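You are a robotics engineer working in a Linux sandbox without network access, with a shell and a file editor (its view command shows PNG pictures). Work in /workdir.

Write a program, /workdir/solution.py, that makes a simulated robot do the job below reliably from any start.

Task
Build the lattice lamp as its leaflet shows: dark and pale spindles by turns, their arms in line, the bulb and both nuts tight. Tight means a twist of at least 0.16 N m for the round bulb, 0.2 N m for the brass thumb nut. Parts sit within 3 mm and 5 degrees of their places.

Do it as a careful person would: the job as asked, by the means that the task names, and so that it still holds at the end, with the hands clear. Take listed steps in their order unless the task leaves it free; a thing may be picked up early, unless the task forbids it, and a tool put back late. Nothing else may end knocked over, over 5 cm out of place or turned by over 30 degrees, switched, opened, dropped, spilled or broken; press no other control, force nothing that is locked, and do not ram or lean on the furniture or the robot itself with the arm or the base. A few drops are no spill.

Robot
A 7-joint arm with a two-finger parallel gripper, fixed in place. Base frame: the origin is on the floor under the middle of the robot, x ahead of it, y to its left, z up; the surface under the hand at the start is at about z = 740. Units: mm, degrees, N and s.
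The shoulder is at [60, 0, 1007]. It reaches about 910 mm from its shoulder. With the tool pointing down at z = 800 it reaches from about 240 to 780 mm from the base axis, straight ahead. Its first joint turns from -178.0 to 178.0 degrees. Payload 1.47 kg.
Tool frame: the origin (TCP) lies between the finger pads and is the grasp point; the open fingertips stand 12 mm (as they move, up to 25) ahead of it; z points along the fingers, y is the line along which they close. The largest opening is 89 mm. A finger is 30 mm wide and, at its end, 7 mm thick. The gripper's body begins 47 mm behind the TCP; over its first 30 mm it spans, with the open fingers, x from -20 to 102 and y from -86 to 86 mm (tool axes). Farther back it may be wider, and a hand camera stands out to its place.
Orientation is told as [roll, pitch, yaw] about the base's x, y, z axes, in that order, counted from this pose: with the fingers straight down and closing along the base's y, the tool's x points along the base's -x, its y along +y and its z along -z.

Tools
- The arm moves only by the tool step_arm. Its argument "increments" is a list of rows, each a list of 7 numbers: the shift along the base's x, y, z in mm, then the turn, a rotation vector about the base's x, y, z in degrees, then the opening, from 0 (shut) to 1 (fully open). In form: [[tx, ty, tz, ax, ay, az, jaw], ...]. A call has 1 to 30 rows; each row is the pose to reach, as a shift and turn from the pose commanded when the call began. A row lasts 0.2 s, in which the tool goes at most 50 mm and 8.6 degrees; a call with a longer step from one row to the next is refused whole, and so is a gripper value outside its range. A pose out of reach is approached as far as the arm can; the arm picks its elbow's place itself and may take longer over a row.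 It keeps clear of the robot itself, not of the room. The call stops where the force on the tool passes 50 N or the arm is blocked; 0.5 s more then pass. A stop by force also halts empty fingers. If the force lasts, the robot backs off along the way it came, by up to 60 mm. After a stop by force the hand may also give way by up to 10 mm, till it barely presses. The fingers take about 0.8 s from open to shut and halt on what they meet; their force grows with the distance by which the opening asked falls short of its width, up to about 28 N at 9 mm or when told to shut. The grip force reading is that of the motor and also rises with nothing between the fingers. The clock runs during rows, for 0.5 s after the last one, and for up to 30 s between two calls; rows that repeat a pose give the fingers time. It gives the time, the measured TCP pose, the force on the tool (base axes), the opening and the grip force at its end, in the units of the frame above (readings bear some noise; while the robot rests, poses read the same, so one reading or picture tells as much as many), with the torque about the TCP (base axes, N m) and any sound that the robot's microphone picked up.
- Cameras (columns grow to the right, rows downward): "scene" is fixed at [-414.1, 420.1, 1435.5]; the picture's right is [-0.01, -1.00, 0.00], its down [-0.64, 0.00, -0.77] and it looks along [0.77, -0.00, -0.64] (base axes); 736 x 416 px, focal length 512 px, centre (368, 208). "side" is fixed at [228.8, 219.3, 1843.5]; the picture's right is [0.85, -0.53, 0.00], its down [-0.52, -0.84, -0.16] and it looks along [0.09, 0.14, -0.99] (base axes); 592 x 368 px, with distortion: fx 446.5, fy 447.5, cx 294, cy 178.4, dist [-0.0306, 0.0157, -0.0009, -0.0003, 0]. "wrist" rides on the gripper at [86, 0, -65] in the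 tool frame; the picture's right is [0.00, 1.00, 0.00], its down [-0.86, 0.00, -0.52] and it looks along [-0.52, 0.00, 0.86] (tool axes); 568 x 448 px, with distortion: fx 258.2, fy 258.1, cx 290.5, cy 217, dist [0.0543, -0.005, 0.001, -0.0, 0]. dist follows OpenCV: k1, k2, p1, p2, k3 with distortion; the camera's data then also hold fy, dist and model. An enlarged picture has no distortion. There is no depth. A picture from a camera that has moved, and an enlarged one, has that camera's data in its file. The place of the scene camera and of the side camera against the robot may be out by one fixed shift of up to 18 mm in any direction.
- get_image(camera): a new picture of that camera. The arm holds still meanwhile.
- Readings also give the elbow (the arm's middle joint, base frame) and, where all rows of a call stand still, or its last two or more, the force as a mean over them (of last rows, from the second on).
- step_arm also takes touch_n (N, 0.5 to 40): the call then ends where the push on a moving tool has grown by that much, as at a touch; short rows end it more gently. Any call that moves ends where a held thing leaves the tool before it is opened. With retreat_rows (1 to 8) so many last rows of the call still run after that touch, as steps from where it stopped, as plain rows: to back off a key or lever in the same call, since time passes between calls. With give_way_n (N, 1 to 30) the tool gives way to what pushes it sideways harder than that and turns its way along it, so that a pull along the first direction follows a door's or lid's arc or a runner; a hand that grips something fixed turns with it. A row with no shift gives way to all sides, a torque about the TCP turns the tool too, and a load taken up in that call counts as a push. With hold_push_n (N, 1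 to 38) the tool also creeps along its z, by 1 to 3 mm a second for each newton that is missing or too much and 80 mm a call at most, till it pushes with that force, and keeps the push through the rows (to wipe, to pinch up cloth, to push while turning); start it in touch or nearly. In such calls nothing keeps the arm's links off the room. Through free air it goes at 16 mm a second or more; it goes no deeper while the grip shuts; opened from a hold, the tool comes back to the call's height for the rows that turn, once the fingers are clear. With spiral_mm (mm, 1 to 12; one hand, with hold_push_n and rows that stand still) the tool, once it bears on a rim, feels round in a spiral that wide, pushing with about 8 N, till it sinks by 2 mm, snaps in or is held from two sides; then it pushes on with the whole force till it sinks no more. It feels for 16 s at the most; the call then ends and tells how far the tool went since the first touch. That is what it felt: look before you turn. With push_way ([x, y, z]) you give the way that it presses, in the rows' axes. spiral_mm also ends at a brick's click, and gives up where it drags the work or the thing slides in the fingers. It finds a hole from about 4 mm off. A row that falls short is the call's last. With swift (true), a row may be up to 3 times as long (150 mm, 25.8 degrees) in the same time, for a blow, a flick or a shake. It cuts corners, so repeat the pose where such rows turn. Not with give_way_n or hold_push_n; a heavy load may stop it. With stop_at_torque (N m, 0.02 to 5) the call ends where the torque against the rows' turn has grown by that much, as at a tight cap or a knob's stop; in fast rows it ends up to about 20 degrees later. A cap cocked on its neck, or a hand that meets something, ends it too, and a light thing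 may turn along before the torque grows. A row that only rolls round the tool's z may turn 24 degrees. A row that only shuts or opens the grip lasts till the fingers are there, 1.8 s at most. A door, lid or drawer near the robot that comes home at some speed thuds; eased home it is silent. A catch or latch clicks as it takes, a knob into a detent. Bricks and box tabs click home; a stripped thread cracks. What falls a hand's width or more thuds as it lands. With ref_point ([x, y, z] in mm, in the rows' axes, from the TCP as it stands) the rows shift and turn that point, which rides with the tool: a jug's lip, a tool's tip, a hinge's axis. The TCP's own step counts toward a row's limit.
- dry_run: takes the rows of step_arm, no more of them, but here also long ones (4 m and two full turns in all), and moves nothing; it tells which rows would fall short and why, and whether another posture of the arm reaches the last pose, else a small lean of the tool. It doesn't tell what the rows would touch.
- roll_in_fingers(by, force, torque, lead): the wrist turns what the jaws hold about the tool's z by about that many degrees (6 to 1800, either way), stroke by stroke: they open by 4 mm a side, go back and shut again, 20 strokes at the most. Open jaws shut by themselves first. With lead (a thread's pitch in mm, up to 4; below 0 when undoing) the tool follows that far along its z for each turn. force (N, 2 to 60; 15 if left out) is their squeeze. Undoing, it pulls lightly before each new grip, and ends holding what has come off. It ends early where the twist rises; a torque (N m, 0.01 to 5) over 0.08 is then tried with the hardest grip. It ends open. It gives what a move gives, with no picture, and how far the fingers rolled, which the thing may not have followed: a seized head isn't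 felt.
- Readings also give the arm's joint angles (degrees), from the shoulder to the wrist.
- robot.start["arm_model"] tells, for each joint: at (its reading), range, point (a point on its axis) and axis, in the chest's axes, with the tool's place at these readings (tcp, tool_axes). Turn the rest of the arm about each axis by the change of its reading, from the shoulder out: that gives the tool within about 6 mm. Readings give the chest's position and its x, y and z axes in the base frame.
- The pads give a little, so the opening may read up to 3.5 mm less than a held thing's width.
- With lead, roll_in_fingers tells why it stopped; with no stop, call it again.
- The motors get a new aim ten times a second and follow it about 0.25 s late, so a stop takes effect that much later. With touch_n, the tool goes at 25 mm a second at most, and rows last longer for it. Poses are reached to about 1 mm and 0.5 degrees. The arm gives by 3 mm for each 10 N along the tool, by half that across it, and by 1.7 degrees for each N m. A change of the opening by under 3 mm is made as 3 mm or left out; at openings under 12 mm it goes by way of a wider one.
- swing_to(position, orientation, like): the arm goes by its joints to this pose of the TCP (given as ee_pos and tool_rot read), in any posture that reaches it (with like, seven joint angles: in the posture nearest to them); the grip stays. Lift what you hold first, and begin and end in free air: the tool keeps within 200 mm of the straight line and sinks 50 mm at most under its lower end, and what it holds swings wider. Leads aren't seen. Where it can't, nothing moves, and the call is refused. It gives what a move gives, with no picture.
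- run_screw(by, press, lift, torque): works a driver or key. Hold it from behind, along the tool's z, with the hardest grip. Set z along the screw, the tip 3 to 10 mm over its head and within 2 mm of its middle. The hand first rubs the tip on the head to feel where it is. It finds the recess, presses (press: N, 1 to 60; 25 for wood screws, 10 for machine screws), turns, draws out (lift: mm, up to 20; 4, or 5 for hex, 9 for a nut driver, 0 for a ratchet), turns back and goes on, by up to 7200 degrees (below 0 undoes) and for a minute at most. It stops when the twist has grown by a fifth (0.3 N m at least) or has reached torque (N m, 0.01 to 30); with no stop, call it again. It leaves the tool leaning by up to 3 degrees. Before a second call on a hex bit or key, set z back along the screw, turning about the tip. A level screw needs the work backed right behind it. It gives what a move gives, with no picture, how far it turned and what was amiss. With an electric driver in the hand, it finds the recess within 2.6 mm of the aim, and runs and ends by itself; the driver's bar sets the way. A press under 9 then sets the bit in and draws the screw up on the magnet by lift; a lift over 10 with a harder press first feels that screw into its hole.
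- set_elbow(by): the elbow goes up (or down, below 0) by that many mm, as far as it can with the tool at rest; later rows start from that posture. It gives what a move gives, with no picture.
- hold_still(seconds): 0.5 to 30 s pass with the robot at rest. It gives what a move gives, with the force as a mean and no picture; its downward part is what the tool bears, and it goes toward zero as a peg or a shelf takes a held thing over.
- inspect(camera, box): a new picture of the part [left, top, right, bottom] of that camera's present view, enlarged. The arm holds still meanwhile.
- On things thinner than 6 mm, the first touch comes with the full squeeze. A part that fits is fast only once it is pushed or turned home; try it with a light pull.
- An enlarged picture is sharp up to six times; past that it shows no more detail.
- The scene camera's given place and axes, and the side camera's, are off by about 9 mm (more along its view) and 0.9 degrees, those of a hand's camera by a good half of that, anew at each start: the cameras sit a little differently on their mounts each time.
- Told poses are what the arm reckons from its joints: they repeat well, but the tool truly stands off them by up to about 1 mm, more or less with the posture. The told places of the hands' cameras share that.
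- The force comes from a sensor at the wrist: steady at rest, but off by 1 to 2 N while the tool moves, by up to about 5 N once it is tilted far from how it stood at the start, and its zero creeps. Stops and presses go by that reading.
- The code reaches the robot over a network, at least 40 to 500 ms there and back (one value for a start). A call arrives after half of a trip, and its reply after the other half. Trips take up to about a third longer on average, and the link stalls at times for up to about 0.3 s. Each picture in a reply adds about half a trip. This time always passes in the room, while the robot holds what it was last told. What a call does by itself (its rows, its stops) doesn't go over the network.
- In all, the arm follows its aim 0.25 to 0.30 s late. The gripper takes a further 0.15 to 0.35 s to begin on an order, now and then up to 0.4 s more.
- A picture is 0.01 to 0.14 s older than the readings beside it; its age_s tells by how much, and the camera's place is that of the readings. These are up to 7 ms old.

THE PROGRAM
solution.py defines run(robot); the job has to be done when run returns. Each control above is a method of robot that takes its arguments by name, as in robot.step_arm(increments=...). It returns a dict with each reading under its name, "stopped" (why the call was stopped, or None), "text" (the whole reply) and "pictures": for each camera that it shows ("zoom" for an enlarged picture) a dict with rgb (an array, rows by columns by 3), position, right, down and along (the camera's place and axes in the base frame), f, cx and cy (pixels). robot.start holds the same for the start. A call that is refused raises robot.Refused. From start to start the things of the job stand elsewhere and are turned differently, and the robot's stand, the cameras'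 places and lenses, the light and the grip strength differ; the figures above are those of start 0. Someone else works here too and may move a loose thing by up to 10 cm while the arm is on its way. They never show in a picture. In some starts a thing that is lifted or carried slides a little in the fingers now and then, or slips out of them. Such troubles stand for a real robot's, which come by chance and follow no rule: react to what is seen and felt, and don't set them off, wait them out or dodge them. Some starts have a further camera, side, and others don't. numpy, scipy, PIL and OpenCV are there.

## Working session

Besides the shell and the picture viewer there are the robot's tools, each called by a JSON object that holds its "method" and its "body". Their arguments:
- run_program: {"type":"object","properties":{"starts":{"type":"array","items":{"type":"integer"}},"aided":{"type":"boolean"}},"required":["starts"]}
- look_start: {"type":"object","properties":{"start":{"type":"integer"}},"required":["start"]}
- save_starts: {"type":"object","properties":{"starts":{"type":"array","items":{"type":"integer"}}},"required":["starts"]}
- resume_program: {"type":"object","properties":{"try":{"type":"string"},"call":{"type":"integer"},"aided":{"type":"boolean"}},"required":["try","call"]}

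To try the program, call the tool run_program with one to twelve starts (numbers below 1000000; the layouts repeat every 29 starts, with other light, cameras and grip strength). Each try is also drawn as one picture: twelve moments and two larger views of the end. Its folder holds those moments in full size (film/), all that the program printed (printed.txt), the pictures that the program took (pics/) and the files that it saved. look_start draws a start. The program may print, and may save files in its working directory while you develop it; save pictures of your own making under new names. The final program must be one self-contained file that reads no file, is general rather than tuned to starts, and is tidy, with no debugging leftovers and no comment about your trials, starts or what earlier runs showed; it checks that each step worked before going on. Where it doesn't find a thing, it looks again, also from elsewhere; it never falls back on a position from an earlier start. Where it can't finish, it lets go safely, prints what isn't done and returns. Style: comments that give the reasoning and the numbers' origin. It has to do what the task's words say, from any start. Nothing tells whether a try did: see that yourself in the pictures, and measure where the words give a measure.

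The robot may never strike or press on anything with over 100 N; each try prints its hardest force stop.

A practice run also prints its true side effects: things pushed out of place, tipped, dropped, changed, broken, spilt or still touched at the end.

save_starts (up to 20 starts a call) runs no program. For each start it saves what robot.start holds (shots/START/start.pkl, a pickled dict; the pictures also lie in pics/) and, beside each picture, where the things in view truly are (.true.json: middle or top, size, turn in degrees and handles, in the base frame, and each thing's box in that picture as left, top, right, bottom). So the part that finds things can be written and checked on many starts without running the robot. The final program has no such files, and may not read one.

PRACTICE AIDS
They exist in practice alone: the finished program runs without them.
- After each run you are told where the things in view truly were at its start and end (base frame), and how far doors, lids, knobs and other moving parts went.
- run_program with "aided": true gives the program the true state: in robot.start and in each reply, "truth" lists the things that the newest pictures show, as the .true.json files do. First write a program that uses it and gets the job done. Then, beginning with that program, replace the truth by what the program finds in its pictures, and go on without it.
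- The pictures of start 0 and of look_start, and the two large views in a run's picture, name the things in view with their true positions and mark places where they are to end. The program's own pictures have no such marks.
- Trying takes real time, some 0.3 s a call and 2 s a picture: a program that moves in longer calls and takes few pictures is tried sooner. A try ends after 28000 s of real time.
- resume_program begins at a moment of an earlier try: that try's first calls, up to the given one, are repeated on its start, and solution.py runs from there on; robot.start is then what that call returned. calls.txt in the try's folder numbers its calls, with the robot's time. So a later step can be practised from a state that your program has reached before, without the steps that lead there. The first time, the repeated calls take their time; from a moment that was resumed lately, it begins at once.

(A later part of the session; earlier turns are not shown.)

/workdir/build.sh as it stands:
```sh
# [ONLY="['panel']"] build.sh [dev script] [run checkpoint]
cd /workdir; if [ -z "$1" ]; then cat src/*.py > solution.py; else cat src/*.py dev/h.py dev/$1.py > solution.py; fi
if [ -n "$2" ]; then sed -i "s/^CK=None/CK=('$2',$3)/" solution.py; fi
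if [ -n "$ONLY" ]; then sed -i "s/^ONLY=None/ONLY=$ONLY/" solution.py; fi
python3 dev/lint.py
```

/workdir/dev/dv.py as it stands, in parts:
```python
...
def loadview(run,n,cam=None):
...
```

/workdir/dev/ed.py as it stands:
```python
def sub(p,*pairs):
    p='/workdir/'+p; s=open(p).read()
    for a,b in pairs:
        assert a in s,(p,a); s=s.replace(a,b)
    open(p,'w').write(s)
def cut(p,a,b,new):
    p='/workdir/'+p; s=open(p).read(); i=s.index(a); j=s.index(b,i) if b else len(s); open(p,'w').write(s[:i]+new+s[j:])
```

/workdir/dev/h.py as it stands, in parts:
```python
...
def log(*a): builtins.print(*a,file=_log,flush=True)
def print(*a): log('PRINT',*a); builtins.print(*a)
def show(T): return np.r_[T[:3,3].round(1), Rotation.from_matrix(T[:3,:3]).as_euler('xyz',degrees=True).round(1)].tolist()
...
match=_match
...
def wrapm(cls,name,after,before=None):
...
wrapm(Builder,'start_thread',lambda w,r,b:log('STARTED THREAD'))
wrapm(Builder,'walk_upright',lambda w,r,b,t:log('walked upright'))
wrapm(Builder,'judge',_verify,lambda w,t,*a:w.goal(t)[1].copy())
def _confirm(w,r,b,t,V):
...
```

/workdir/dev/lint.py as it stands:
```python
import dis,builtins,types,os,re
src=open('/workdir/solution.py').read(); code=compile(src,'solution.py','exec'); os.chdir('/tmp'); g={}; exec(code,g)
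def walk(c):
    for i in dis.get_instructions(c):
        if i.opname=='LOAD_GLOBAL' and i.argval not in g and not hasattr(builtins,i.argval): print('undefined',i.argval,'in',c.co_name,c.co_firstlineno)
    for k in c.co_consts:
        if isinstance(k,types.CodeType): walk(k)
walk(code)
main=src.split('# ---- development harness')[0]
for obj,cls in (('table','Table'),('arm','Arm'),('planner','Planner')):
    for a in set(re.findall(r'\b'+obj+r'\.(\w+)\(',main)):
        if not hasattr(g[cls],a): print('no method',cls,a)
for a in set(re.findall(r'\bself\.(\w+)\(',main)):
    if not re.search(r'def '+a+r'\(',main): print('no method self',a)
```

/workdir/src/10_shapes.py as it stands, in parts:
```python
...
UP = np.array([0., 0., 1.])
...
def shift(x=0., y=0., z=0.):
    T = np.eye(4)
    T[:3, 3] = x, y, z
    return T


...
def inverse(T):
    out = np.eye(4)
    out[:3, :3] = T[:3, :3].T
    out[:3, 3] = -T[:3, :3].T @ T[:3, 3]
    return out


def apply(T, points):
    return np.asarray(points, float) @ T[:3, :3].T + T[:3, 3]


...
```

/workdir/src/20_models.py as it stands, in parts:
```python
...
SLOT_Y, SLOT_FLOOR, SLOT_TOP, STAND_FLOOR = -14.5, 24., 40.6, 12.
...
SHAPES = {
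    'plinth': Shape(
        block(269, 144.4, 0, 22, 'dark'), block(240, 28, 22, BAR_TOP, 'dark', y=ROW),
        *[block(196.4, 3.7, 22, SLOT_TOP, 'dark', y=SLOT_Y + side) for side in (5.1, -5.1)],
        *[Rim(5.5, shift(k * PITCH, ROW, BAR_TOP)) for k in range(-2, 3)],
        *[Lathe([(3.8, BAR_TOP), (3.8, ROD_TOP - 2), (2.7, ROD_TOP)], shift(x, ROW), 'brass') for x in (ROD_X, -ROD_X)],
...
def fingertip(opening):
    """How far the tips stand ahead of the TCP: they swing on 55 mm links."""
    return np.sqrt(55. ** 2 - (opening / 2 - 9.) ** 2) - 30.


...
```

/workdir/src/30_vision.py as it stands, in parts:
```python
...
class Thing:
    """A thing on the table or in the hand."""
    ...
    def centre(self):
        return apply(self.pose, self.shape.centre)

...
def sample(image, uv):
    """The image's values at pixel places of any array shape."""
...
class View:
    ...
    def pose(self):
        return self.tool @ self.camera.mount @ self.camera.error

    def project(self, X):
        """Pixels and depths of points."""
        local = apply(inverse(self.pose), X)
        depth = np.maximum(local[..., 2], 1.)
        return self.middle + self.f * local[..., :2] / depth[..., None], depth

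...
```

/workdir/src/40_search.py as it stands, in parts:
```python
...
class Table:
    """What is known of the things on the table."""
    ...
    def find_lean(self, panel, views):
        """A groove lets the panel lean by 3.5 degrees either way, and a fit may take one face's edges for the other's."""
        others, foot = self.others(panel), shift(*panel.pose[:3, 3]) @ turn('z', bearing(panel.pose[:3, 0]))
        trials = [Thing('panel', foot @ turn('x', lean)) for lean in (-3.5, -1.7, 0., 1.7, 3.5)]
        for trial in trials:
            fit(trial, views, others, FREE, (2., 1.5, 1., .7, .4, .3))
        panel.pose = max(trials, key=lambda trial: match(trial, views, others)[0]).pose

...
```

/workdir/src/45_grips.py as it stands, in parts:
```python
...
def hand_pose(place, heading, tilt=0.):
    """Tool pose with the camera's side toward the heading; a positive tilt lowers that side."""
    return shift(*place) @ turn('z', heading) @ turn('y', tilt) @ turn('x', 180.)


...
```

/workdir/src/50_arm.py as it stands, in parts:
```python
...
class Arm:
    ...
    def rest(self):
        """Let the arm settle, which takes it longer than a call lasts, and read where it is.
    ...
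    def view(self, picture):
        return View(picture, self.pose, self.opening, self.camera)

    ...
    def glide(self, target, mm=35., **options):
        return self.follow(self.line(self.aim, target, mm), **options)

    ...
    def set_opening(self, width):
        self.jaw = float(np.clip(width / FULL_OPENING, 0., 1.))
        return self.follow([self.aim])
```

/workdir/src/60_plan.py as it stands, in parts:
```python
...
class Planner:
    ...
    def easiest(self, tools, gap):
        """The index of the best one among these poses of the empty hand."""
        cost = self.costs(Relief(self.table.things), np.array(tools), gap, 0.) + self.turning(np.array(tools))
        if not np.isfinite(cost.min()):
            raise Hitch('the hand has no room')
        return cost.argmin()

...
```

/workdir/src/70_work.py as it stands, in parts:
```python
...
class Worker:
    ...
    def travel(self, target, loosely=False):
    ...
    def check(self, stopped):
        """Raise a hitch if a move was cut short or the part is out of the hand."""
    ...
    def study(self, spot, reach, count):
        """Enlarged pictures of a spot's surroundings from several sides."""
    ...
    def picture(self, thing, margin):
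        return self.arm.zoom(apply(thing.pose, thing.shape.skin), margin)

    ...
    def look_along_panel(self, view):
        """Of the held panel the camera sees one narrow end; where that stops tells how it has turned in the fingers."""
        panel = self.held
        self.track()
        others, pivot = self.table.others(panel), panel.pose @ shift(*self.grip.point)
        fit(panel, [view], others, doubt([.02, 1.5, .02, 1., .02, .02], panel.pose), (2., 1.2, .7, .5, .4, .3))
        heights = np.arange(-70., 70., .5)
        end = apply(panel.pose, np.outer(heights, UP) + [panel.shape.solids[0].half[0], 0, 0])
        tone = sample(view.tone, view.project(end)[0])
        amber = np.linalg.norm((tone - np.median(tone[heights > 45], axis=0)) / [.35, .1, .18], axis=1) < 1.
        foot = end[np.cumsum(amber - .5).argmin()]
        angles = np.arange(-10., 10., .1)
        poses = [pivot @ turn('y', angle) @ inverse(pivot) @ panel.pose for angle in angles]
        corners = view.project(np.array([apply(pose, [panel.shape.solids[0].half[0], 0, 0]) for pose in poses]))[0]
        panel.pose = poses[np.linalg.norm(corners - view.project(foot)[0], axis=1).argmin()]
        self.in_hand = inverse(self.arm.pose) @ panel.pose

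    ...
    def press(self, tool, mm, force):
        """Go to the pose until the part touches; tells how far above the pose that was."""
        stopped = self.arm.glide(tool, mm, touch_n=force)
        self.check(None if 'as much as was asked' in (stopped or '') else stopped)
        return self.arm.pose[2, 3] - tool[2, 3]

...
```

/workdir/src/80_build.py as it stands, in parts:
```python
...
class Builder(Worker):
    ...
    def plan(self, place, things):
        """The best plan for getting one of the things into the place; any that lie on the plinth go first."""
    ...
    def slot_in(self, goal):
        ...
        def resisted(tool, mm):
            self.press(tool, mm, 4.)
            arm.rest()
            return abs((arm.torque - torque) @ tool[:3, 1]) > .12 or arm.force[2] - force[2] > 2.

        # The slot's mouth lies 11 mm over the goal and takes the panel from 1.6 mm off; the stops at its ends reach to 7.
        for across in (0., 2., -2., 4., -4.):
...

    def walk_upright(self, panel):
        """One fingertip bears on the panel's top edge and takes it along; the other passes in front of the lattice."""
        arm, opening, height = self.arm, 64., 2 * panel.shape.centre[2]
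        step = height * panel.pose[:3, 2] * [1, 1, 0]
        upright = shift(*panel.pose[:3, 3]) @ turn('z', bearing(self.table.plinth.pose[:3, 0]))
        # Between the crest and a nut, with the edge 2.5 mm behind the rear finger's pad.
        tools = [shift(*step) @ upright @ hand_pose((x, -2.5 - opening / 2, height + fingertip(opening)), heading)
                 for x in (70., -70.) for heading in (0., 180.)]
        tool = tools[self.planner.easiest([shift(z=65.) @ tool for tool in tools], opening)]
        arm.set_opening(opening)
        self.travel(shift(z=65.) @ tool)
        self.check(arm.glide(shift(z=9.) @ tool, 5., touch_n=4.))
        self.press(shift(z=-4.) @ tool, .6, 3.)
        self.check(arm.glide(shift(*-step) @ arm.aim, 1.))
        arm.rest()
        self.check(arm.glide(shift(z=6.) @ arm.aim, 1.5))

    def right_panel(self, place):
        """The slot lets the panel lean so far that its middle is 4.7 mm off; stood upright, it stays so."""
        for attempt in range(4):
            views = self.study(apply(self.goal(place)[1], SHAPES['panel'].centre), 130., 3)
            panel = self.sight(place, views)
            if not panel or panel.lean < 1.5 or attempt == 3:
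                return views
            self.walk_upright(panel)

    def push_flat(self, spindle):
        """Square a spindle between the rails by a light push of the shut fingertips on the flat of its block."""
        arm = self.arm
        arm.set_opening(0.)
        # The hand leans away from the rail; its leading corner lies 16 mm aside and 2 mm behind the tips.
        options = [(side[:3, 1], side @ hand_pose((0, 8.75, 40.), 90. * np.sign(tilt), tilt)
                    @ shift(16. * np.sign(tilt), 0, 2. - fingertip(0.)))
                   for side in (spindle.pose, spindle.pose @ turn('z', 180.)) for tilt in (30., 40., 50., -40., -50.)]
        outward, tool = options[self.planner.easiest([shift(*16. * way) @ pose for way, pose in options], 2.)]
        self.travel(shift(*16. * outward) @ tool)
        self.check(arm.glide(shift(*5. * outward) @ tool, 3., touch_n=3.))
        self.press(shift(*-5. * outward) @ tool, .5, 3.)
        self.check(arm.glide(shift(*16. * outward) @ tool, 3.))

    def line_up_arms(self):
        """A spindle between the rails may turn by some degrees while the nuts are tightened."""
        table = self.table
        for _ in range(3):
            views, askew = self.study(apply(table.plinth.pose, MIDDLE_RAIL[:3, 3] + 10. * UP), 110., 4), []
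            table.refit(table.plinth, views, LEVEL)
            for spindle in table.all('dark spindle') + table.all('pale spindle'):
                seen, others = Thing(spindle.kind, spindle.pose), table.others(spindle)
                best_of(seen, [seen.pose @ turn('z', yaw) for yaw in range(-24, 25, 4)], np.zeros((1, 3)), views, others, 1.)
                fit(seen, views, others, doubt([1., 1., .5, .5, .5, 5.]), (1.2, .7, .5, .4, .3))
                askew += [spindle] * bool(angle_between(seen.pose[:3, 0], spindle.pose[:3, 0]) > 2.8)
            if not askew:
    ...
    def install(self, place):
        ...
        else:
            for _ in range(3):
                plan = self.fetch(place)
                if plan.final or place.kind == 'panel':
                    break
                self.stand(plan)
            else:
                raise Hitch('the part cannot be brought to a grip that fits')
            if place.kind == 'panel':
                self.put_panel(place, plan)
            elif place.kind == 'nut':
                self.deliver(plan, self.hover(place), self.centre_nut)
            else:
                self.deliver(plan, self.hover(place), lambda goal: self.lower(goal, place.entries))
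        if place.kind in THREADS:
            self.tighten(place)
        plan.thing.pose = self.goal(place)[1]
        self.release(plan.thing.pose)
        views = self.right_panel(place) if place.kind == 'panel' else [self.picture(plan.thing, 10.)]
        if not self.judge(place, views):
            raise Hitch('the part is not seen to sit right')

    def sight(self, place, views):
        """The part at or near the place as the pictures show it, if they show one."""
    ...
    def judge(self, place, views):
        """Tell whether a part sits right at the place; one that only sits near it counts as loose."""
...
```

```bash
cd /workdir && cat src/30_vision.py; cat dev/ed.py dg.sh dev/x6.py
```

```text
# ---------------------------------------------------------------------------
# Seeing: shapes are fitted to the edges in the hand camera's pictures.
# ---------------------------------------------------------------------------
# Mean and spread of each material's log brightness, red over green and green over blue,
# counted from those of the table top.
TONES = {'table': ((-.1, 0, 0), (.35, .022, .028)), 'floor': ((-.3, .08, -.04), (.15, .025, .025)),
         'dark': ((-1., .12, -.05), (.5, .05, .055)), 'beech': ((-.35, .065, .065), (.35, .022, .028)),
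         'pale': ((-.3, .145, .18), (.35, .03, .05)), 'amber': ((-.55, .22, .3), (.22, .045, .15)),
         'brass': ((-.7, .25, .82), (.55, .12, .2)), 'white': ((.1, -.045, -.115), (.35, .03, .035))}


class Thing:
    """A thing on the table or in the hand."""

    def __init__(self, kind, pose, shape=None):
        self.kind, self.pose, self.shape = kind, pose, shape or SHAPES[kind]
        self.place = None       # its place on the lamp, once it sits there

    @property
    def centre(self):
        return apply(self.pose, self.shape.centre)

    @property
    def lean(self):
        return angle_between(self.pose[:3, 2], UP)


def sample(image, uv):
    """The image's values at pixel places of any array shape."""
    flat = np.clip(uv.reshape(-1, 2), -9, 9999).astype(np.float32)
    count = len(flat)
    flat = np.pad(flat, ((0, 1024 - count % 1024), (0, 0))).reshape(-1, 1024, 2)
    values = cv2.remap(image, flat, None, cv2.INTER_LINEAR)
    return values.reshape(-1, image.shape[2])[:count].reshape(uv.shape[:-1] + image.shape[2:])


class View:
    """A picture without distortion, its edges, and where the camera and the tool were."""

    def __init__(self, picture, tool, opening, camera):
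        self.tool, self.opening, self.camera = tool, opening, camera
        self.f = picture['f']
        self.middle = np.array([picture['cx'], picture['cy']]) - .5     # told from the pixel's corner
        rgb = np.ascontiguousarray(picture['rgb'][..., :3])
        self.size = np.array(rgb.shape[1::-1])
        self.low, self.high = np.zeros(2), self.size - 1.       # corners of the part that holds picture
        if picture.get('dist') is not None:
            lens, ideal = (np.array([[self.f, 0, self.middle[0]], [0, fy, self.middle[1]], [0, 0, 1]])
                           for fy in (picture.get('fy', self.f), self.f))
            maps = cv2.initUndistortRectifyMap(lens, np.array(picture['dist'], float), None, ideal,
                                               rgb.shape[1::-1], cv2.CV_32FC1)
            rgb = cv2.remap(rgb, *maps, cv2.INTER_CUBIC, borderMode=cv2.BORDER_REPLICATE)
            for k in (0, 1):
                filled = np.flatnonzero(((maps[k] >= 0) & (maps[k] <= self.high[k])).all(axis=k))
                self.low[k], self.high[k] = filled[0], filled[-1]
        self.rgb = rgb
        # Logarithms make steps in brightness and hue independent of the light.
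        log = np.log(rgb.astype(np.float32) + 12.)
        r, g, b = log.transpose(2, 0, 1)
        self.tone = cv2.GaussianBlur(np.dstack([(r + g + b) / 3, r - g, g - b]), (0, 0), .8)
        gx, gy = (cv2.Sobel(self.tone, cv2.CV_32F, *d) / 8 for d in ((1, 0), (0, 1)))
        # Squaring the gradient as a complex number keeps its line but not its sign.
        self.field = np.dstack([(gx * gx - gy * gy).sum(axis=2), (2 * gx * gy).sum(axis=2)])
        self.grain = max(.004, 2.2 * np.sqrt(np.median(np.linalg.norm(self.field, axis=2))))
        self._soft, self._colours = {}, None

    @property
    def pose(self):
        return self.tool @ self.camera.mount @ self.camera.error

    def project(self, X):
        """Pixels and depths of points."""
        local = apply(inverse(self.pose), X)
        depth = np.maximum(local[..., 2], 1.)
        return self.middle + self.f * local[..., :2] / depth[..., None], depth

    def ray(self, uv):
        return np.concatenate([(uv - self.middle) / self.f, np.ones(uv.shape[:-1] + (1,))], -1) @ self.pose[:3, :3].T

    def within(self, uv, margin=2):
        return ((uv >= self.low + margin) & (uv <= self.high - margin)).all(axis=-1)

    def clear(self, X, others):
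        """Which points lie in the picture with neither the hand nor another thing before them."""
        eye = self.pose[:3, 3]
        seen = self.within(self.project(X)[0])
        if not seen.any():
            return seen
        middle = X[seen].mean(axis=0)
        spread = np.linalg.norm(X[seen] - middle, axis=1).max()
        for shape, pose in [(finger_screen(round(self.opening)), self.tool)] + [(t.shape, t.pose) for t in others]:
            offset = apply(pose, shape.centre) - eye
            nearest = np.clip(offset @ unit(middle - eye), 0., np.linalg.norm(middle - eye)) * unit(middle - eye)
            if np.linalg.norm(offset - nearest) < shape.radius + spread and seen.any():
                back = inverse(pose)
                seen[seen] = ~shape.hides(apply(back, eye), apply(back, X[seen]))
        return seen

    def outline(self, shape, pose, others=(), gap=4.):
        """The shape's visible edge points, some pixels apart, and the edges' normals in the picture."""
        uv, depth = self.project(apply(pose, shape.centre))
        if depth < 20 or not self.within(uv, -1.2 * shape.radius * self.f / depth):
            return np.zeros((0, 3)), np.zeros((0, 2))
        P, way = shape.edges(apply(inverse(pose), self.pose[:3, 3]), max(gap * depth / self.f, shape.radius / 45))
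        X, way = apply(pose, P), way @ pose[:3, :3].T
        seen = self.within(self.project(X)[0]) if isinstance(shape, Lines) else self.clear(X, others)
        along = unit(self.project(X[seen] + .2 * way[seen])[0] - self.project(X[seen])[0])
        return X[seen], np.c_[-along[:, 1], along[:, 0]]

    def nearest_edges(self, X, normal, slack):
        """For each point: how far along its normal the likeliest edge lies (px), and its strength (0..1)."""
        uv, depth = self.project(X)
        sigma = np.clip(slack * self.f / depth, 1., 14.)
        reach = int(2.5 * sigma.max()) + 1
        steps = np.arange(-reach, reach + 1.)
        field = sample(self.field, uv[:, None] + steps[:, None] * normal[:, None])
        response = np.sqrt(np.maximum((field * doubled(normal)[:, None]).sum(axis=2), 0.))
        left, mid, right = response[:, :-2], response[:, 1:-1], response[:, 2:]
        offset = steps[1:-1] + .5 * (left - right) / np.minimum(left + right - 2 * mid, -1e-9)
        strength = mid ** 2 / (mid ** 2 + self.grain ** 2) * ((mid >= left) & (mid > right))
        liking = strength * mid ** .5 * np.exp(-.5 * (steps[1:-1] / sigma[:, None]) ** 2)
        best = np.arange(len(X)), liking.argmax(axis=1)
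        return np.clip(offset[best], -reach, reach), strength[best], sigma

    def soft(self, blur):
        """The edge field, evened out in strength and spread by so many pixels."""
        blur = max(.5, round(2 * blur) / 2)
        if blur not in self._soft:
            level = np.linalg.norm(self.field, axis=2, keepdims=True) + (1.5 * self.grain) ** 2
            self._soft = dict(list(self._soft.items())[-2:])        # each takes 2 MB
            self._soft[blur] = cv2.GaussianBlur(self.field / level, (0, 0), blur) * float(np.sqrt(1 + blur * blur / 1.5))
        return self._soft[blur]

    def colour(self, name):
        """For each pixel the chance that it shows this material."""
        if self._colours is None:
            tone = self.tone - self.camera.table_tone
            odds = {key: np.exp(-.5 * (((tone - np.float32(mean)) / np.float32(spread)) ** 2).sum(axis=2))
                    for key, (mean, spread) in TONES.items()}
            total = sum(odds.values()) + .005
            self._colours = {key: (255 * value / total).astype(np.uint8) for key, value in odds.items()}
        return self._colours[name] / np.float32(255)

    def unhidden(self):
        """1 for the pixels that show the room, 0 for the fingers and the empty border."""
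        mask = np.zeros(self.rgb.shape[:2], np.float32)
        mask[int(self.low[1]):int(self.high[1]), int(self.low[0]):int(self.high[0])] = 1
        for box in finger_boxes(self.opening, 3.):
            corners = self.project(apply(self.tool @ box.at, box.skin(999.)))[0]
            cv2.fillConvexPoly(mask, cv2.convexHull(corners.astype(np.int32)), 0)
        return mask


def doubled(normal):
    return np.c_[normal[:, 0] ** 2 - normal[:, 1] ** 2, 2 * normal[:, 0] * normal[:, 1]]


def equations(view, thing, others, slack):
    """Linear equations that tie the thing's and the camera's small motions to the edges seen."""
    X, normal = view.outline(thing.shape, thing.pose, others)
    if len(X) < 6:
        return None
    offset, strength, sigma = view.nearest_edges(X, normal, slack)
    local = apply(inverse(view.pose), X)
    gain = view.f / local[:, 2:] * np.c_[normal, -(normal * local[:, :2]).sum(axis=1) / local[:, 2]]
    world = gain @ view.pose[:3, :3].T
    of_thing = np.c_[world, np.cross(X - thing.centre, world)]
    of_camera = -np.c_[gain, np.cross(local, gain)]
    # Neighbouring points share their errors, so a point counts as 2 px of noise.
    weight = strength / (1 + (offset / sigma) ** 2) ** 2 / np.maximum(sigma, 2.) ** 2
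    return of_thing, of_camera, offset, weight


def moved(thing, step):
    """The thing's pose after a shift and a turn about its centre, in base axes."""
    return shift(*thing.centre) @ twist(step) @ shift(*-thing.centre) @ thing.pose


def doubt(spreads, frame=np.eye(4)):
    """Inverse covariance from three spreads in mm and three in degrees along a frame's axes."""
    axes = np.kron(np.eye(2), frame[:3, :3])
    return axes @ np.diag(1 / np.r_[spreads[:3], np.radians(spreads[3:])] ** 2) @ axes.T


def fit(thing, views, others, stiffness, slacks=(3., 2., 1.2, .7, .4, .3)):
    """Move the thing onto its edges; stiffness tells how firmly it is held to where it was."""
    total = np.zeros(6)
    for slack in slacks:
        H, g = stiffness.copy(), -stiffness @ total
        for view in views:
            rows = equations(view, thing, others, slack)
            if rows:
                J, _, offset, weight = rows
                H += (J.T * weight) @ J
                g += (J.T * weight) @ offset
        step = np.linalg.solve(H, g)
        thing.pose = moved(thing, step)
        total += step


def match(thing, views, others):
    """The share of the thing's visible edges that the pictures bear out, and their number."""
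    hits = count = 0
    for view in views:
        X, normal = view.outline(thing.shape, thing.pose, others)
        if len(X) >= 6:
            offset, strength, sigma = view.nearest_edges(X, normal, .5)
            hits += (strength * np.exp(-.5 * (offset / sigma) ** 2)).sum()
            count += len(X)
    return hits / max(count, 1), count


def evidence(thing, views, others):
    """Unlike the share, this gains nothing from a pose that hides edges; chance bears out up to 0.4 of them."""
    share, count = match(thing, views, others)
    return (share - .42) * count


def best_of(thing, poses, shifts, views, others, blur):
    """Give the thing that one of the poses, with one of the shifts, which lies best on the edges."""
    scores = np.zeros((len(poses), len(shifts)))
    for k, pose in enumerate(poses):
        count = 0
        for view in views:
            X, normal = view.outline(thing.shape, pose, others, gap=5.)
            if len(X) >= 6:
                uv, depth = view.project(X + shifts[:, None])
                field = sample(view.soft(min(blur * view.f / depth.mean(), 8.)), uv)
                scores[k] += (field * doubled(normal)).sum(axis=(1, 2))
                count += len(X)
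        scores[k] /= np.sqrt(count + 20)        # in units of what chance would give
    k, j = np.unravel_index(scores.argmax(), scores.shape)
    thing.pose = shift(*shifts[j]) @ poses[k]


def grid(reach, step):
    """Level shifts within a square."""
    ticks = np.arange(-round(reach / step), round(reach / step) + 1) * step
    return np.array([[x, y, 0.] for x in ticks for y in ticks])


def finger_sightings(views):
    return [(Thing('fingers', view.tool, finger_outline(view.opening)), [view], (), doubt([.01] * 6)) for view in views]


class Camera:
    """Where the hand camera is told to sit on the tool, and how it truly sits against that."""

    def __init__(self, picture, tool):
        told = shift(*picture['position'])
        told[:3, :3] = Rotation.from_matrix(np.array([picture['right'], picture['down'], picture['along']]).T).as_matrix()
        self.mount = inverse(tool) @ told
        self.f, self.middle = picture['f'], np.array([picture['cx'], picture['cy']])
        self.size = np.array(picture['rgb'].shape[1::-1])
        self.error = np.eye(4)
        self.table_tone = np.array([5.05, .03, .12], np.float32)    # the beige top in average light

    def balance(self, views):
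        """Take the table's tone in this light: the commonest one near the usual."""
        tones = np.vstack([view.tone[::6, ::6].reshape(-1, 3) for view in views])
        for width in (1.6, 1.3, 1., .8, .7, .7):
            near = (np.abs(tones - self.table_tone) < width * np.array([.3, .04, .05])).all(axis=1)
            if near.any():
                self.table_tone = np.median(tones[near], axis=0)

    def calibrate(self, sightings, slacks):
        """Fit the error together with things' poses; a sighting is (thing, views, others, stiffness)."""
        size = 6 + 6 * len(sightings)
        prior = np.zeros((size, size))
        prior[:6, :6] = doubt([5, 5, 5, .6, .6, .6])      # the mount's stated scatter
        for k, sighting in enumerate(sightings, 1):
            prior[6 * k:6 * k + 6, 6 * k:6 * k + 6] = sighting[3]
        total = np.r_[untwist(self.error), np.zeros(size - 6)]
        for slack in slacks:
            H, g = prior.copy(), -prior @ total
            for k, (thing, views, others, _) in enumerate(sightings, 1):
                index = np.r_[0:6, 6 * k:6 * k + 6]
                for view in views:
                    rows = equations(view, thing, others, slack)
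                    if rows:
                        J, weight = np.c_[rows[1], rows[0]], rows[3]
                        H[np.ix_(index, index)] += (J.T * weight) @ J
                        g[index] += (J.T * weight) @ rows[2]
            step = np.linalg.solve(H, g)
            total += step
            self.error = self.error @ twist(step[:6])
            for k, sighting in enumerate(sightings, 1):
                sighting[0].pose = moved(sighting[0], step[6 * k:6 * k + 6])
def sub(p,*pairs):
    p='/workdir/'+p; s=open(p).read()
    for a,b in pairs:
        assert a in s,(p,a); s=s.replace(a,b)
    open(p,'w').write(s)
def cut(p,a,b,new):
    p='/workdir/'+p; s=open(p).read(); i=s.index(a); j=s.index(b,i) if b else len(s); open(p,'w').write(s[:i]+new+s[j:])
# digest of a run's log
grep -v '^  #\|^  +' /workdir/runs/$1/log.txt | cut -c1-${2:-170}
CK=None
ONLY=None
PATIENCE=3
def run(robot):
    w=begin(robot,CK)
    try:
        if not CK: w.survey()
        w.read_leaflet()
        if ONLY: w.places=[p for p in w.places if any(k in p.name for k in ONLY)]
        w.build(); checkpoint(w,'end'); w.empty_hand()
    except Exception as e:
        log('FAIL',repr(e),[f'{f.name}:{f.lineno}' for f in traceback.extract_tb(e.__traceback__) if f.name!='new']); checkpoint(w,'fail')
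        side(w,w.arm.pose[:3,3],70)
    print('undone',[p.name for p in w.undone()])
    side(w,w.table.plinth.centre,140)
```

```bash
cd /workdir && python3 - <<'EOF'
exec(open('dev/ed.py').read())
cut('src/80_build.py',"    def walk_upright(","    def push_flat(",'''    def right_panel(self, place):
        """The slot lets the panel lean so far that its middle is 4.7 mm off.  Upright it stays so, but
        a nudge often sends it over to the other side, so it is looked at after each one."""
        arm, goal, opening, height = self.arm, self.goal(place)[1], 64., 2 * SHAPES['panel'].centre[2]
        # The rear finger works between the crest and a nut; the other one passes in front of the lattice.
        tools = [goal @ hand_pose((x, -opening / 2, height + fingertip(opening)), heading)
                 for x, heading in ((70., 0.), (-70., 180.))]
        tool = tools[self.planner.easiest([shift(z=65.) @ tool for tool in tools], opening)]

        def at(back, up):
            """The pose with the rear pad's tip so far from the middle of the upright panel's top edge."""
            return shift(*back * goal[:3, 1] + up * UP) @ tool

        arm.set_opening(opening)
        self.travel(at(14., 65.))
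        for nudge in range(30):
            self.check(arm.glide(at(14., 9.), 5., touch_n=4.))
            self.robot.hold_still(seconds=2.)       # it rocks for a while
            panel = self.sight(place, [self.picture(Thing('panel', goal), 14.)])
            if not panel or panel.lean < 1.8:
                return
            if panel.pose[:3, 2] @ goal[:3, 1] > 0:
                # It tips onto its foot by itself once its top edge is within 3 mm of upright.
                self.check(arm.glide(at(14., -5.), 3., touch_n=3.))
                self.check(arm.glide(at(3.6 - .5 * (nudge % 4), -5.), .5))
            else:
                # No finger fits between it and the rail, so the fingertip bears on its edge and takes it along.
                edge = apply(inverse(goal) @ panel.pose, height * UP)[1]
                self.check(arm.glide(at(edge - 2.5, 5.), 5., touch_n=4.))
                self.press(at(edge - 2.5, -4.), .6, 3.)
                for way in (-.6 * UP, (2.5 - edge) * goal[:3, 1], 5. * UP):
                    self.check(arm.glide(shift(*way) @ arm.aim, 1.))

''')
sub('src/80_build.py',
("""        views = self.right_panel(place) if place.kind == 'panel' else [self.picture(plan.thing, 10.)]
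        if not self.judge(place, views):
""","""        if place.kind == 'panel':
            self.right_panel(place)
            views = self.study(plan.thing.centre, 130., 3)
        else:
            views = [self.picture(plan.thing, 10.)]
        if not self.judge(place, views):
"""),
("""            self.press(tool, mm, 4.)
            arm.rest()
            return abs((arm.torque - torque) @ tool[:3, 1]) > .12 or arm.force[2] - force[2] > 2.
""","""            above = self.press(tool, mm, 4.)
            arm.rest()
            return above > 2. or arm.reply_stopped or abs((arm.torque - torque) @ tool[:3, 1]) > .18
"""))
sub('src/80_build.py',("""            above = self.press(tool, mm, 4.)
            arm.rest()
            return above > 2. or arm.reply_stopped or abs((arm.torque - torque) @ tool[:3, 1]) > .18
""","""            self.press(tool, mm, 4.)
            touched = arm.reply['stopped']
            arm.rest()
            return touched or abs((arm.torque - torque) @ tool[:3, 1]) > .18 or arm.force[2] - force[2] > 2.
"""))
sub('src/70_work.py',("""        tone = sample(view.tone, view.project(end)[0])
        amber = np.linalg.norm((tone - np.median(tone[heights > 45], axis=0)) / [.35, .1, .18], axis=1) < 1.
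        foot = end[np.cumsum(amber - .5).argmin()]
""","""        yellow = sample(view.tone, view.project(end)[0])[:, 2]
        foot = end[20 + np.convolve(yellow, np.repeat([1., -1.], 20), 'valid').argmax()]
"""))
sub('dev/h.py',("wrapm(Builder,'walk_upright',lambda w,r,b,t:log('walked upright'))\n",""))
EOF
cat > dev/t19.py <<'EOF'
exec(open('/workdir/dev/dv.py').read())
import re
for f in sorted(glob.glob('/workdir/runs/02[678]_*/log.txt')):
    run=f.split('/')[-2]; out=[]
    for m in list(re.finditer(r'(later|lifted|back) (\d+) f\S+ l(\S+)',open(f).read()))[::3]:
        v=loadview(run,int(m[2])); tb=Table(v.camera); tb.things=[t for t in v.things if t.kind!='panel']; goal=tb.things[0].pose@shift(0,SLOT_Y,SLOT_FLOOR)
        p=Thing('panel',goal); tb.find_lean(p,[v]); r=show(inverse(goal)@p.pose)
        out+=[f'{m[3]}>{r[3]:.1f}/{p.lean:.1f}({match(p,[v],tb.things)[0]:.2f})']
    print(run,' '.join(out))
EOF
python3 dev/t19.py
```

```text
026_start10 3.4>3.4/3.5(0.82) -3.8>-3.4/3.4(0.74) 3.4>3.5/3.5(0.84) -3.7>-3.6/3.5(0.74) 1.4>1.4/1.6(0.82) -3.8>-3.5/3.5(0.77)
026_start2 3.5>3.5/3.7(0.80) -3.7>-3.1/3.2(0.82) 3.6>3.7/3.7(0.79) -3.7>-3.1/3.2(0.81) 3.5>3.6/3.6(0.79) -3.7>-3.0/3.2(0.82)
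027_start2 -0.0>0.1/0.5(0.79) -3.6>-3.4/3.4(0.81) -3.6>-3.3/3.3(0.81) 0.2>0.2/0.4(0.78)
027_start3 -3.6>-3.5/3.4(0.74) -3.6>-3.4/3.4(0.72) 3.4>3.8/3.8(0.79) -3.8>-3.5/3.5(0.77)
027_start5 -3.5>-3.6/3.7(0.72) -3.5>-3.5/3.5(0.74) -3.5>-3.4/3.5(0.76) -0.1>-0.2/0.2(0.77)
028_start2 2.9>2.3/2.8(0.61) 3.8>3.5/4.8(0.85) 3.0>2.2/3.2(0.71) 3.5>3.6/3.7(0.83) -3.5>-3.4/3.4(0.77) 3.5>3.6/3.7(0.85) -3.6>-3.4/3.4(0.79) 3.5>3.6/3.7(0.84) 1.5>1.5/2.0(0.86)
028_start6 3.4>3.4/3.6(0.85) -3.7>-3.6/3.6(0.73) 3.5>3.5/3.6(0.83) -3.7>-3.8/3.7(0.72) 3.4>3.5/3.6(0.80) -3.6>-3.6/3.6(0.71) 3.4>3.4/3.6(0.80)
028_start7 1.5>1.6/1.9(0.83) -3.7>-3.9/3.9(0.77) 3.5>3.5/3.6(0.80) -3.7>-3.7/3.7(0.78) 1.4>1.4/1.9(0.82) -3.7>-3.9/3.8(0.78) 3.5>3.5/3.6(0.82)
```

```bash
cd /workdir && python3 - <<'EOF'
exec(open('dev/ed.py').read())
sub('src/80_build.py',("""            if not panel or panel.lean < 1.8:
                return
            if panel.pose[:3, 2] @ goal[:3, 1] > 0:
""","""            edge = apply(inverse(goal) @ panel.pose, height * UP)[1] if panel else 0.
            if abs(edge) < 4.6:
                return
            if edge > 0:
"""),("""                edge = apply(inverse(goal) @ panel.pose, height * UP)[1]
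                self.check(arm.glide(at(edge - 2.5, 5.)""","""                self.check(arm.glide(at(edge - 2.5, 5.)"""))
EOF
bash build.sh x6
```

```text
(no output)
```

{"method": "run_program", "body": {"starts": [19,4,8,0], "aided": true}}

```text
start 19: the program ran to its end; ended at 1994 s after 906 calls; force stops 0; side effects: none; picture: runs/029_start19/film.png
truly, at the start (base frame, mm): weighted lamp plinth middle [520.0, 300.0, 845.0], turned -32.0 degrees; dark spindle middle [279.0, 630.0, 791.0], turned -42.0 degrees; dark spindle middle [359.0, 666.0, 780.0], turned 67.0 degrees; dark spindle middle [396.0, 646.0, 780.0], turned 32.0 degrees; dark spindle middle [386.0, 533.0, 791.0], turned -42.0 degrees; dark spindle middle [506.0, 520.0, 780.0], turned -43.0 degrees; pale spindle middle [644.0, 148.0, 791.0], turned -51.0 degrees; pale spindle middle [674.0, 110.0, 791.0], turned -51.0 degrees; pale spindle middle [704.0, 73.0, 791.0], turned -51.0 degrees; pale spindle middle [734.0, 36.0, 791.0], turned -51.0 degrees; pale spindle middle [764.0, -2.0, 791.0], turned -51.0 degrees; bored post middle [204.0, 687.0, 771.0], turned 44.0 degrees; bored post middle [327.0, 444.0, 783.0], turned -31.0 degrees; bored post middle [292.0, 302.0, 771.0], turned -144.0 degrees; bored post middle [210.0, 602.0, 771.0], turned 29.0 degrees; middle rail middle [209.0, 456.0, 750.0], turned 137.0 degrees
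truly, at the end (base frame, mm): weighted lamp plinth middle [520.0, 300.0, 845.0], turned -32.0 degrees; dark spindle middle [497.0, 264.0, 813.0], turned -33.0 degrees; dark spindle middle [467.0, 284.0, 895.0], turned 147.0 degrees; dark spindle middle [527.0, 245.0, 895.0], turned 147.0 degrees; dark spindle middle [558.0, 226.0, 813.0], turned 147.0 degrees; dark spindle middle [436.0, 303.0, 813.0], turned -33.0 degrees; pale spindle middle [527.0, 245.0, 813.0], turned 148.0 degrees; pale spindle middle [558.0, 226.0, 895.0], turned -32.0 degrees; pale spindle middle [466.0, 283.0, 813.0], turned 149.0 degrees; pale spindle middle [497.0, 264.0, 895.0], turned -32.0 degrees; pale spindle middle [436.0, 303.0, 895.0], turned 147.0 degrees; bored post middle [584.0, 209.0, 895.0], turned 43.0 degrees; bored post middle [410.0, 319.0, 813.0], turned -33.0 degrees; bored post middle [584.0, 209.0, 813.0], turned -129.0 degrees; bored post middle [410.0, 319.0, 895.0], turned 28.0 degrees; middle rail middle [497.0, 264.0, 854.0], turned 148.0 degrees
undone []

start 4: the program ran to its end; ended at 1704 s after 838 calls; force stops 0; side effects: none; picture: runs/029_start4/film.png
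truly, at the start (base frame, mm): weighted lamp plinth middle [511.0, 197.0, 845.0], turned -43.0 degrees; dark spindle middle [351.0, 648.0, 780.0], turned 167.0 degrees; dark spindle middle [331.0, 527.0, 791.0], turned -44.0 degrees; dark spindle middle [390.0, 577.0, 780.0], turned -111.0 degrees; dark spindle middle [400.0, 461.0, 791.0], turned -44.0 degrees; dark spindle middle [513.0, 440.0, 780.0], turned 1.0 degrees; pale spindle middle [665.0, 77.0, 791.0], turned -43.0 degrees; pale spindle middle [638.0, -28.0, 780.0], turned 155.0 degrees; pale spindle middle [734.0, 11.0, 791.0], turned -43.0 degrees; pale spindle middle [769.0, -22.0, 791.0], turned -43.0 degrees; pale spindle middle [787.0, -149.0, 780.0], turned -170.0 degrees; bored post middle [134.0, 520.0, 771.0], turned 63.0 degrees; bored post middle [460.0, 505.0, 771.0], turned 4.0 degrees; bored post middle [269.0, 646.0, 771.0], turned -31.0 degrees; bored post middle [258.0, 502.0, 751.0], turned 129.0 degrees; middle rail middle [142.0, 379.0, 750.0], turned 150.0 degrees
truly, at the end (base frame, mm): weighted lamp plinth middle [511.0, 198.0, 845.0], turned -43.0 degrees; dark spindle middle [456.0, 191.0, 895.0], turned 137.0 degrees; dark spindle middle [535.0, 118.0, 813.0], turned -43.0 degrees; dark spindle middle [509.0, 142.0, 895.0], turned -43.0 degrees; dark spindle middle [430.0, 216.0, 813.0], turned 137.0 degrees; dark spindle middle [482.0, 167.0, 813.0], turned -43.0 degrees; pale spindle middle [508.0, 142.0, 813.0], turned 137.0 degrees; pale spindle middle [430.0, 216.0, 895.0], turned 137.0 degrees; pale spindle middle [456.0, 192.0, 813.0], turned 137.0 degrees; pale spindle middle [535.0, 117.0, 895.0], turned -43.0 degrees; pale spindle middle [482.0, 167.0,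 895.0], turned 137.0 degrees; bored post middle [408.0, 237.0, 813.0], turned 19.0 degrees; bored post middle [407.0, 237.0, 895.0], turned -5.0 degrees; bored post middle [557.0, 96.0, 813.0], turned -138.0 degrees; bored post middle [558.0, 96.0, 895.0], turned -172.0 degrees; middle rail middle [482.0, 167.0, 854.0], turned 137.0 degrees
upper left post: the part is not seen to sit right
panel: the part is not seen to sit right
undone []

start 8: the program ran to its end; ended at 1575 s after 948 calls; force stops 0; side effects: none; picture: runs/029_start8/film.png
truly, at the start (base frame, mm): weighted lamp plinth middle [540.0, 210.0, 845.0], turned -41.0 degrees; dark spindle middle [324.0, 535.0, 791.0], turned -44.0 degrees; dark spindle middle [402.0, 576.0, 780.0], turned 43.0 degrees; dark spindle middle [393.0, 468.0, 791.0], turned -44.0 degrees; dark spindle middle [508.0, 487.0, 780.0], turned 43.0 degrees; dark spindle middle [555.0, 364.0, 780.0], turned -96.0 degrees; pale spindle middle [708.0, 47.0, 791.0], turned -46.0 degrees; pale spindle middle [742.0, 13.0, 791.0], turned -46.0 degrees; pale spindle middle [775.0, -22.0, 791.0], turned -46.0 degrees; pale spindle middle [809.0, -56.0, 791.0], turned -46.0 degrees; pale spindle middle [804.0, -202.0, 780.0], turned 25.0 degrees; bored post middle [310.0, 210.0, 771.0], turned 135.0 degrees; bored post middle [317.0, 119.0, 771.0], turned -12.0 degrees; bored post middle [408.0, 393.0, 765.0], turned -101.0 degrees; bored post middle [521.0, 442.0, 771.0], turned 54.0 degrees; middle rail middle [282.0, 304.0, 750.0], turned -46.0 degrees
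truly, at the end (base frame, mm): weighted lamp plinth middle [540.0, 210.0, 845.0], turned -41.0 degrees; dark spindle middle [485.0, 202.0, 895.0], turned -41.0 degrees; dark spindle middle [458.0, 225.0, 813.0], turned 139.0 degrees; dark spindle middle [567.0, 131.0, 813.0], turned 139.0 degrees; dark spindle middle [539.0, 155.0, 895.0], turned -41.0 degrees; dark spindle middle [512.0, 178.0, 813.0], turned -41.0 degrees; pale spindle middle [485.0, 202.0, 813.0], turned 139.0 degrees; pale spindle middle [539.0, 155.0, 813.0], turned 139.0 degrees; pale spindle middle [567.0, 132.0, 895.0], turned -41.0 degrees; pale spindle middle [458.0, 225.0, 895.0], turned 139.0 degrees; pale spindle middle [512.0, 179.0, 895.0], turned -41.0 degrees; bored post middle [434.0, 246.0, 813.0], turned 152.0 degrees; bored post middle [590.0, 111.0, 813.0], turned -7.0 degrees; bored post middle [590.0, 110.0, 895.0], turned -40.0 degrees; bored post middle [435.0, 246.0, 895.0], turned 65.0 degrees; middle rail middle [512.0, 178.0, 854.0], turned -41.0 degrees
bulb: as the part now sits, the hand has no room
lower spindle 5: the part slipped out
upper right post: the part is not seen to sit right
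top rail: the looks do not agree
top rail: the looks do not agree
top rail: the looks do not agree
undone ['top rail', 'left nut', 'right nut', 'panel']

start 0: the program ran to its end; ended at 1738 s after 754 calls; force stops 0; side effects: none; picture: runs/029_start0/film.png
truly, at the start (base frame, mm): weighted lamp plinth middle [444.0, 391.0, 845.0], turned -49.0 degrees; dark spindle middle [317.0, 771.0, 780.0], turned 69.0 degrees; dark spindle middle [260.0, 681.0, 791.0], turned -45.0 degrees; dark spindle middle [363.0, 713.0, 780.0], turned -96.0 degrees; dark spindle middle [327.0, 613.0, 791.0], turned -45.0 degrees; dark spindle middle [398.0, 639.0, 780.0], turned 14.0 degrees; pale spindle middle [576.0, 216.0, 791.0], turned -45.0 degrees; pale spindle middle [610.0, 182.0, 791.0], turned -45.0 degrees; pale spindle middle [666.0, 206.0, 780.0], turned -49.0 degrees; pale spindle middle [592.0, 100.0, 780.0], turned 140.0 degrees; pale spindle middle [711.0, 81.0, 791.0], turned -45.0 degrees; bored post middle [144.0, 359.0, 771.0], turned -154.0 degrees; bored post middle [129.0, 692.0, 751.0], turned -34.0 degrees; bored post middle [441.0, 607.0, 771.0], turned 114.0 degrees; bored post middle [220.0, 797.0, 771.0], turned 28.0 degrees; middle rail middle [102.0, 536.0, 750.0], turned 136.0 degrees
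truly, at the end (base frame, mm): weighted lamp plinth middle [444.0, 391.0, 845.0], turned -49.0 degrees; dark spindle middle [435.0, 336.0, 895.0], turned -50.0 degrees; dark spindle middle [459.0, 308.0, 813.0], turned 131.0 degrees; dark spindle middle [388.0, 390.0, 895.0], turned -50.0 degrees; dark spindle middle [365.0, 418.0, 813.0], turned -50.0 degrees; dark spindle middle [412.0, 363.0, 813.0], turned -49.0 degrees; pale spindle middle [435.0, 336.0, 813.0], turned 131.0 degrees; pale spindle middle [388.0, 391.0, 813.0], turned 130.0 degrees; pale spindle middle [412.0, 363.0, 895.0], turned -49.0 degrees; pale spindle middle [458.0, 308.0, 895.0], turned 131.0 degrees; pale spindle middle [365.0, 418.0, 895.0], turned -49.0 degrees; bored post middle [345.0, 441.0, 813.0], turned 172.0 degrees; bored post middle [479.0, 284.0, 895.0], turned 97.0 degrees; bored post middle [479.0, 285.0, 813.0], turned 160.0 degrees; bored post middle [345.0, 441.0, 895.0], turned 69.0 degrees; middle rail middle [412.0, 363.0, 854.0], turned 131.0 degrees
undone []
```

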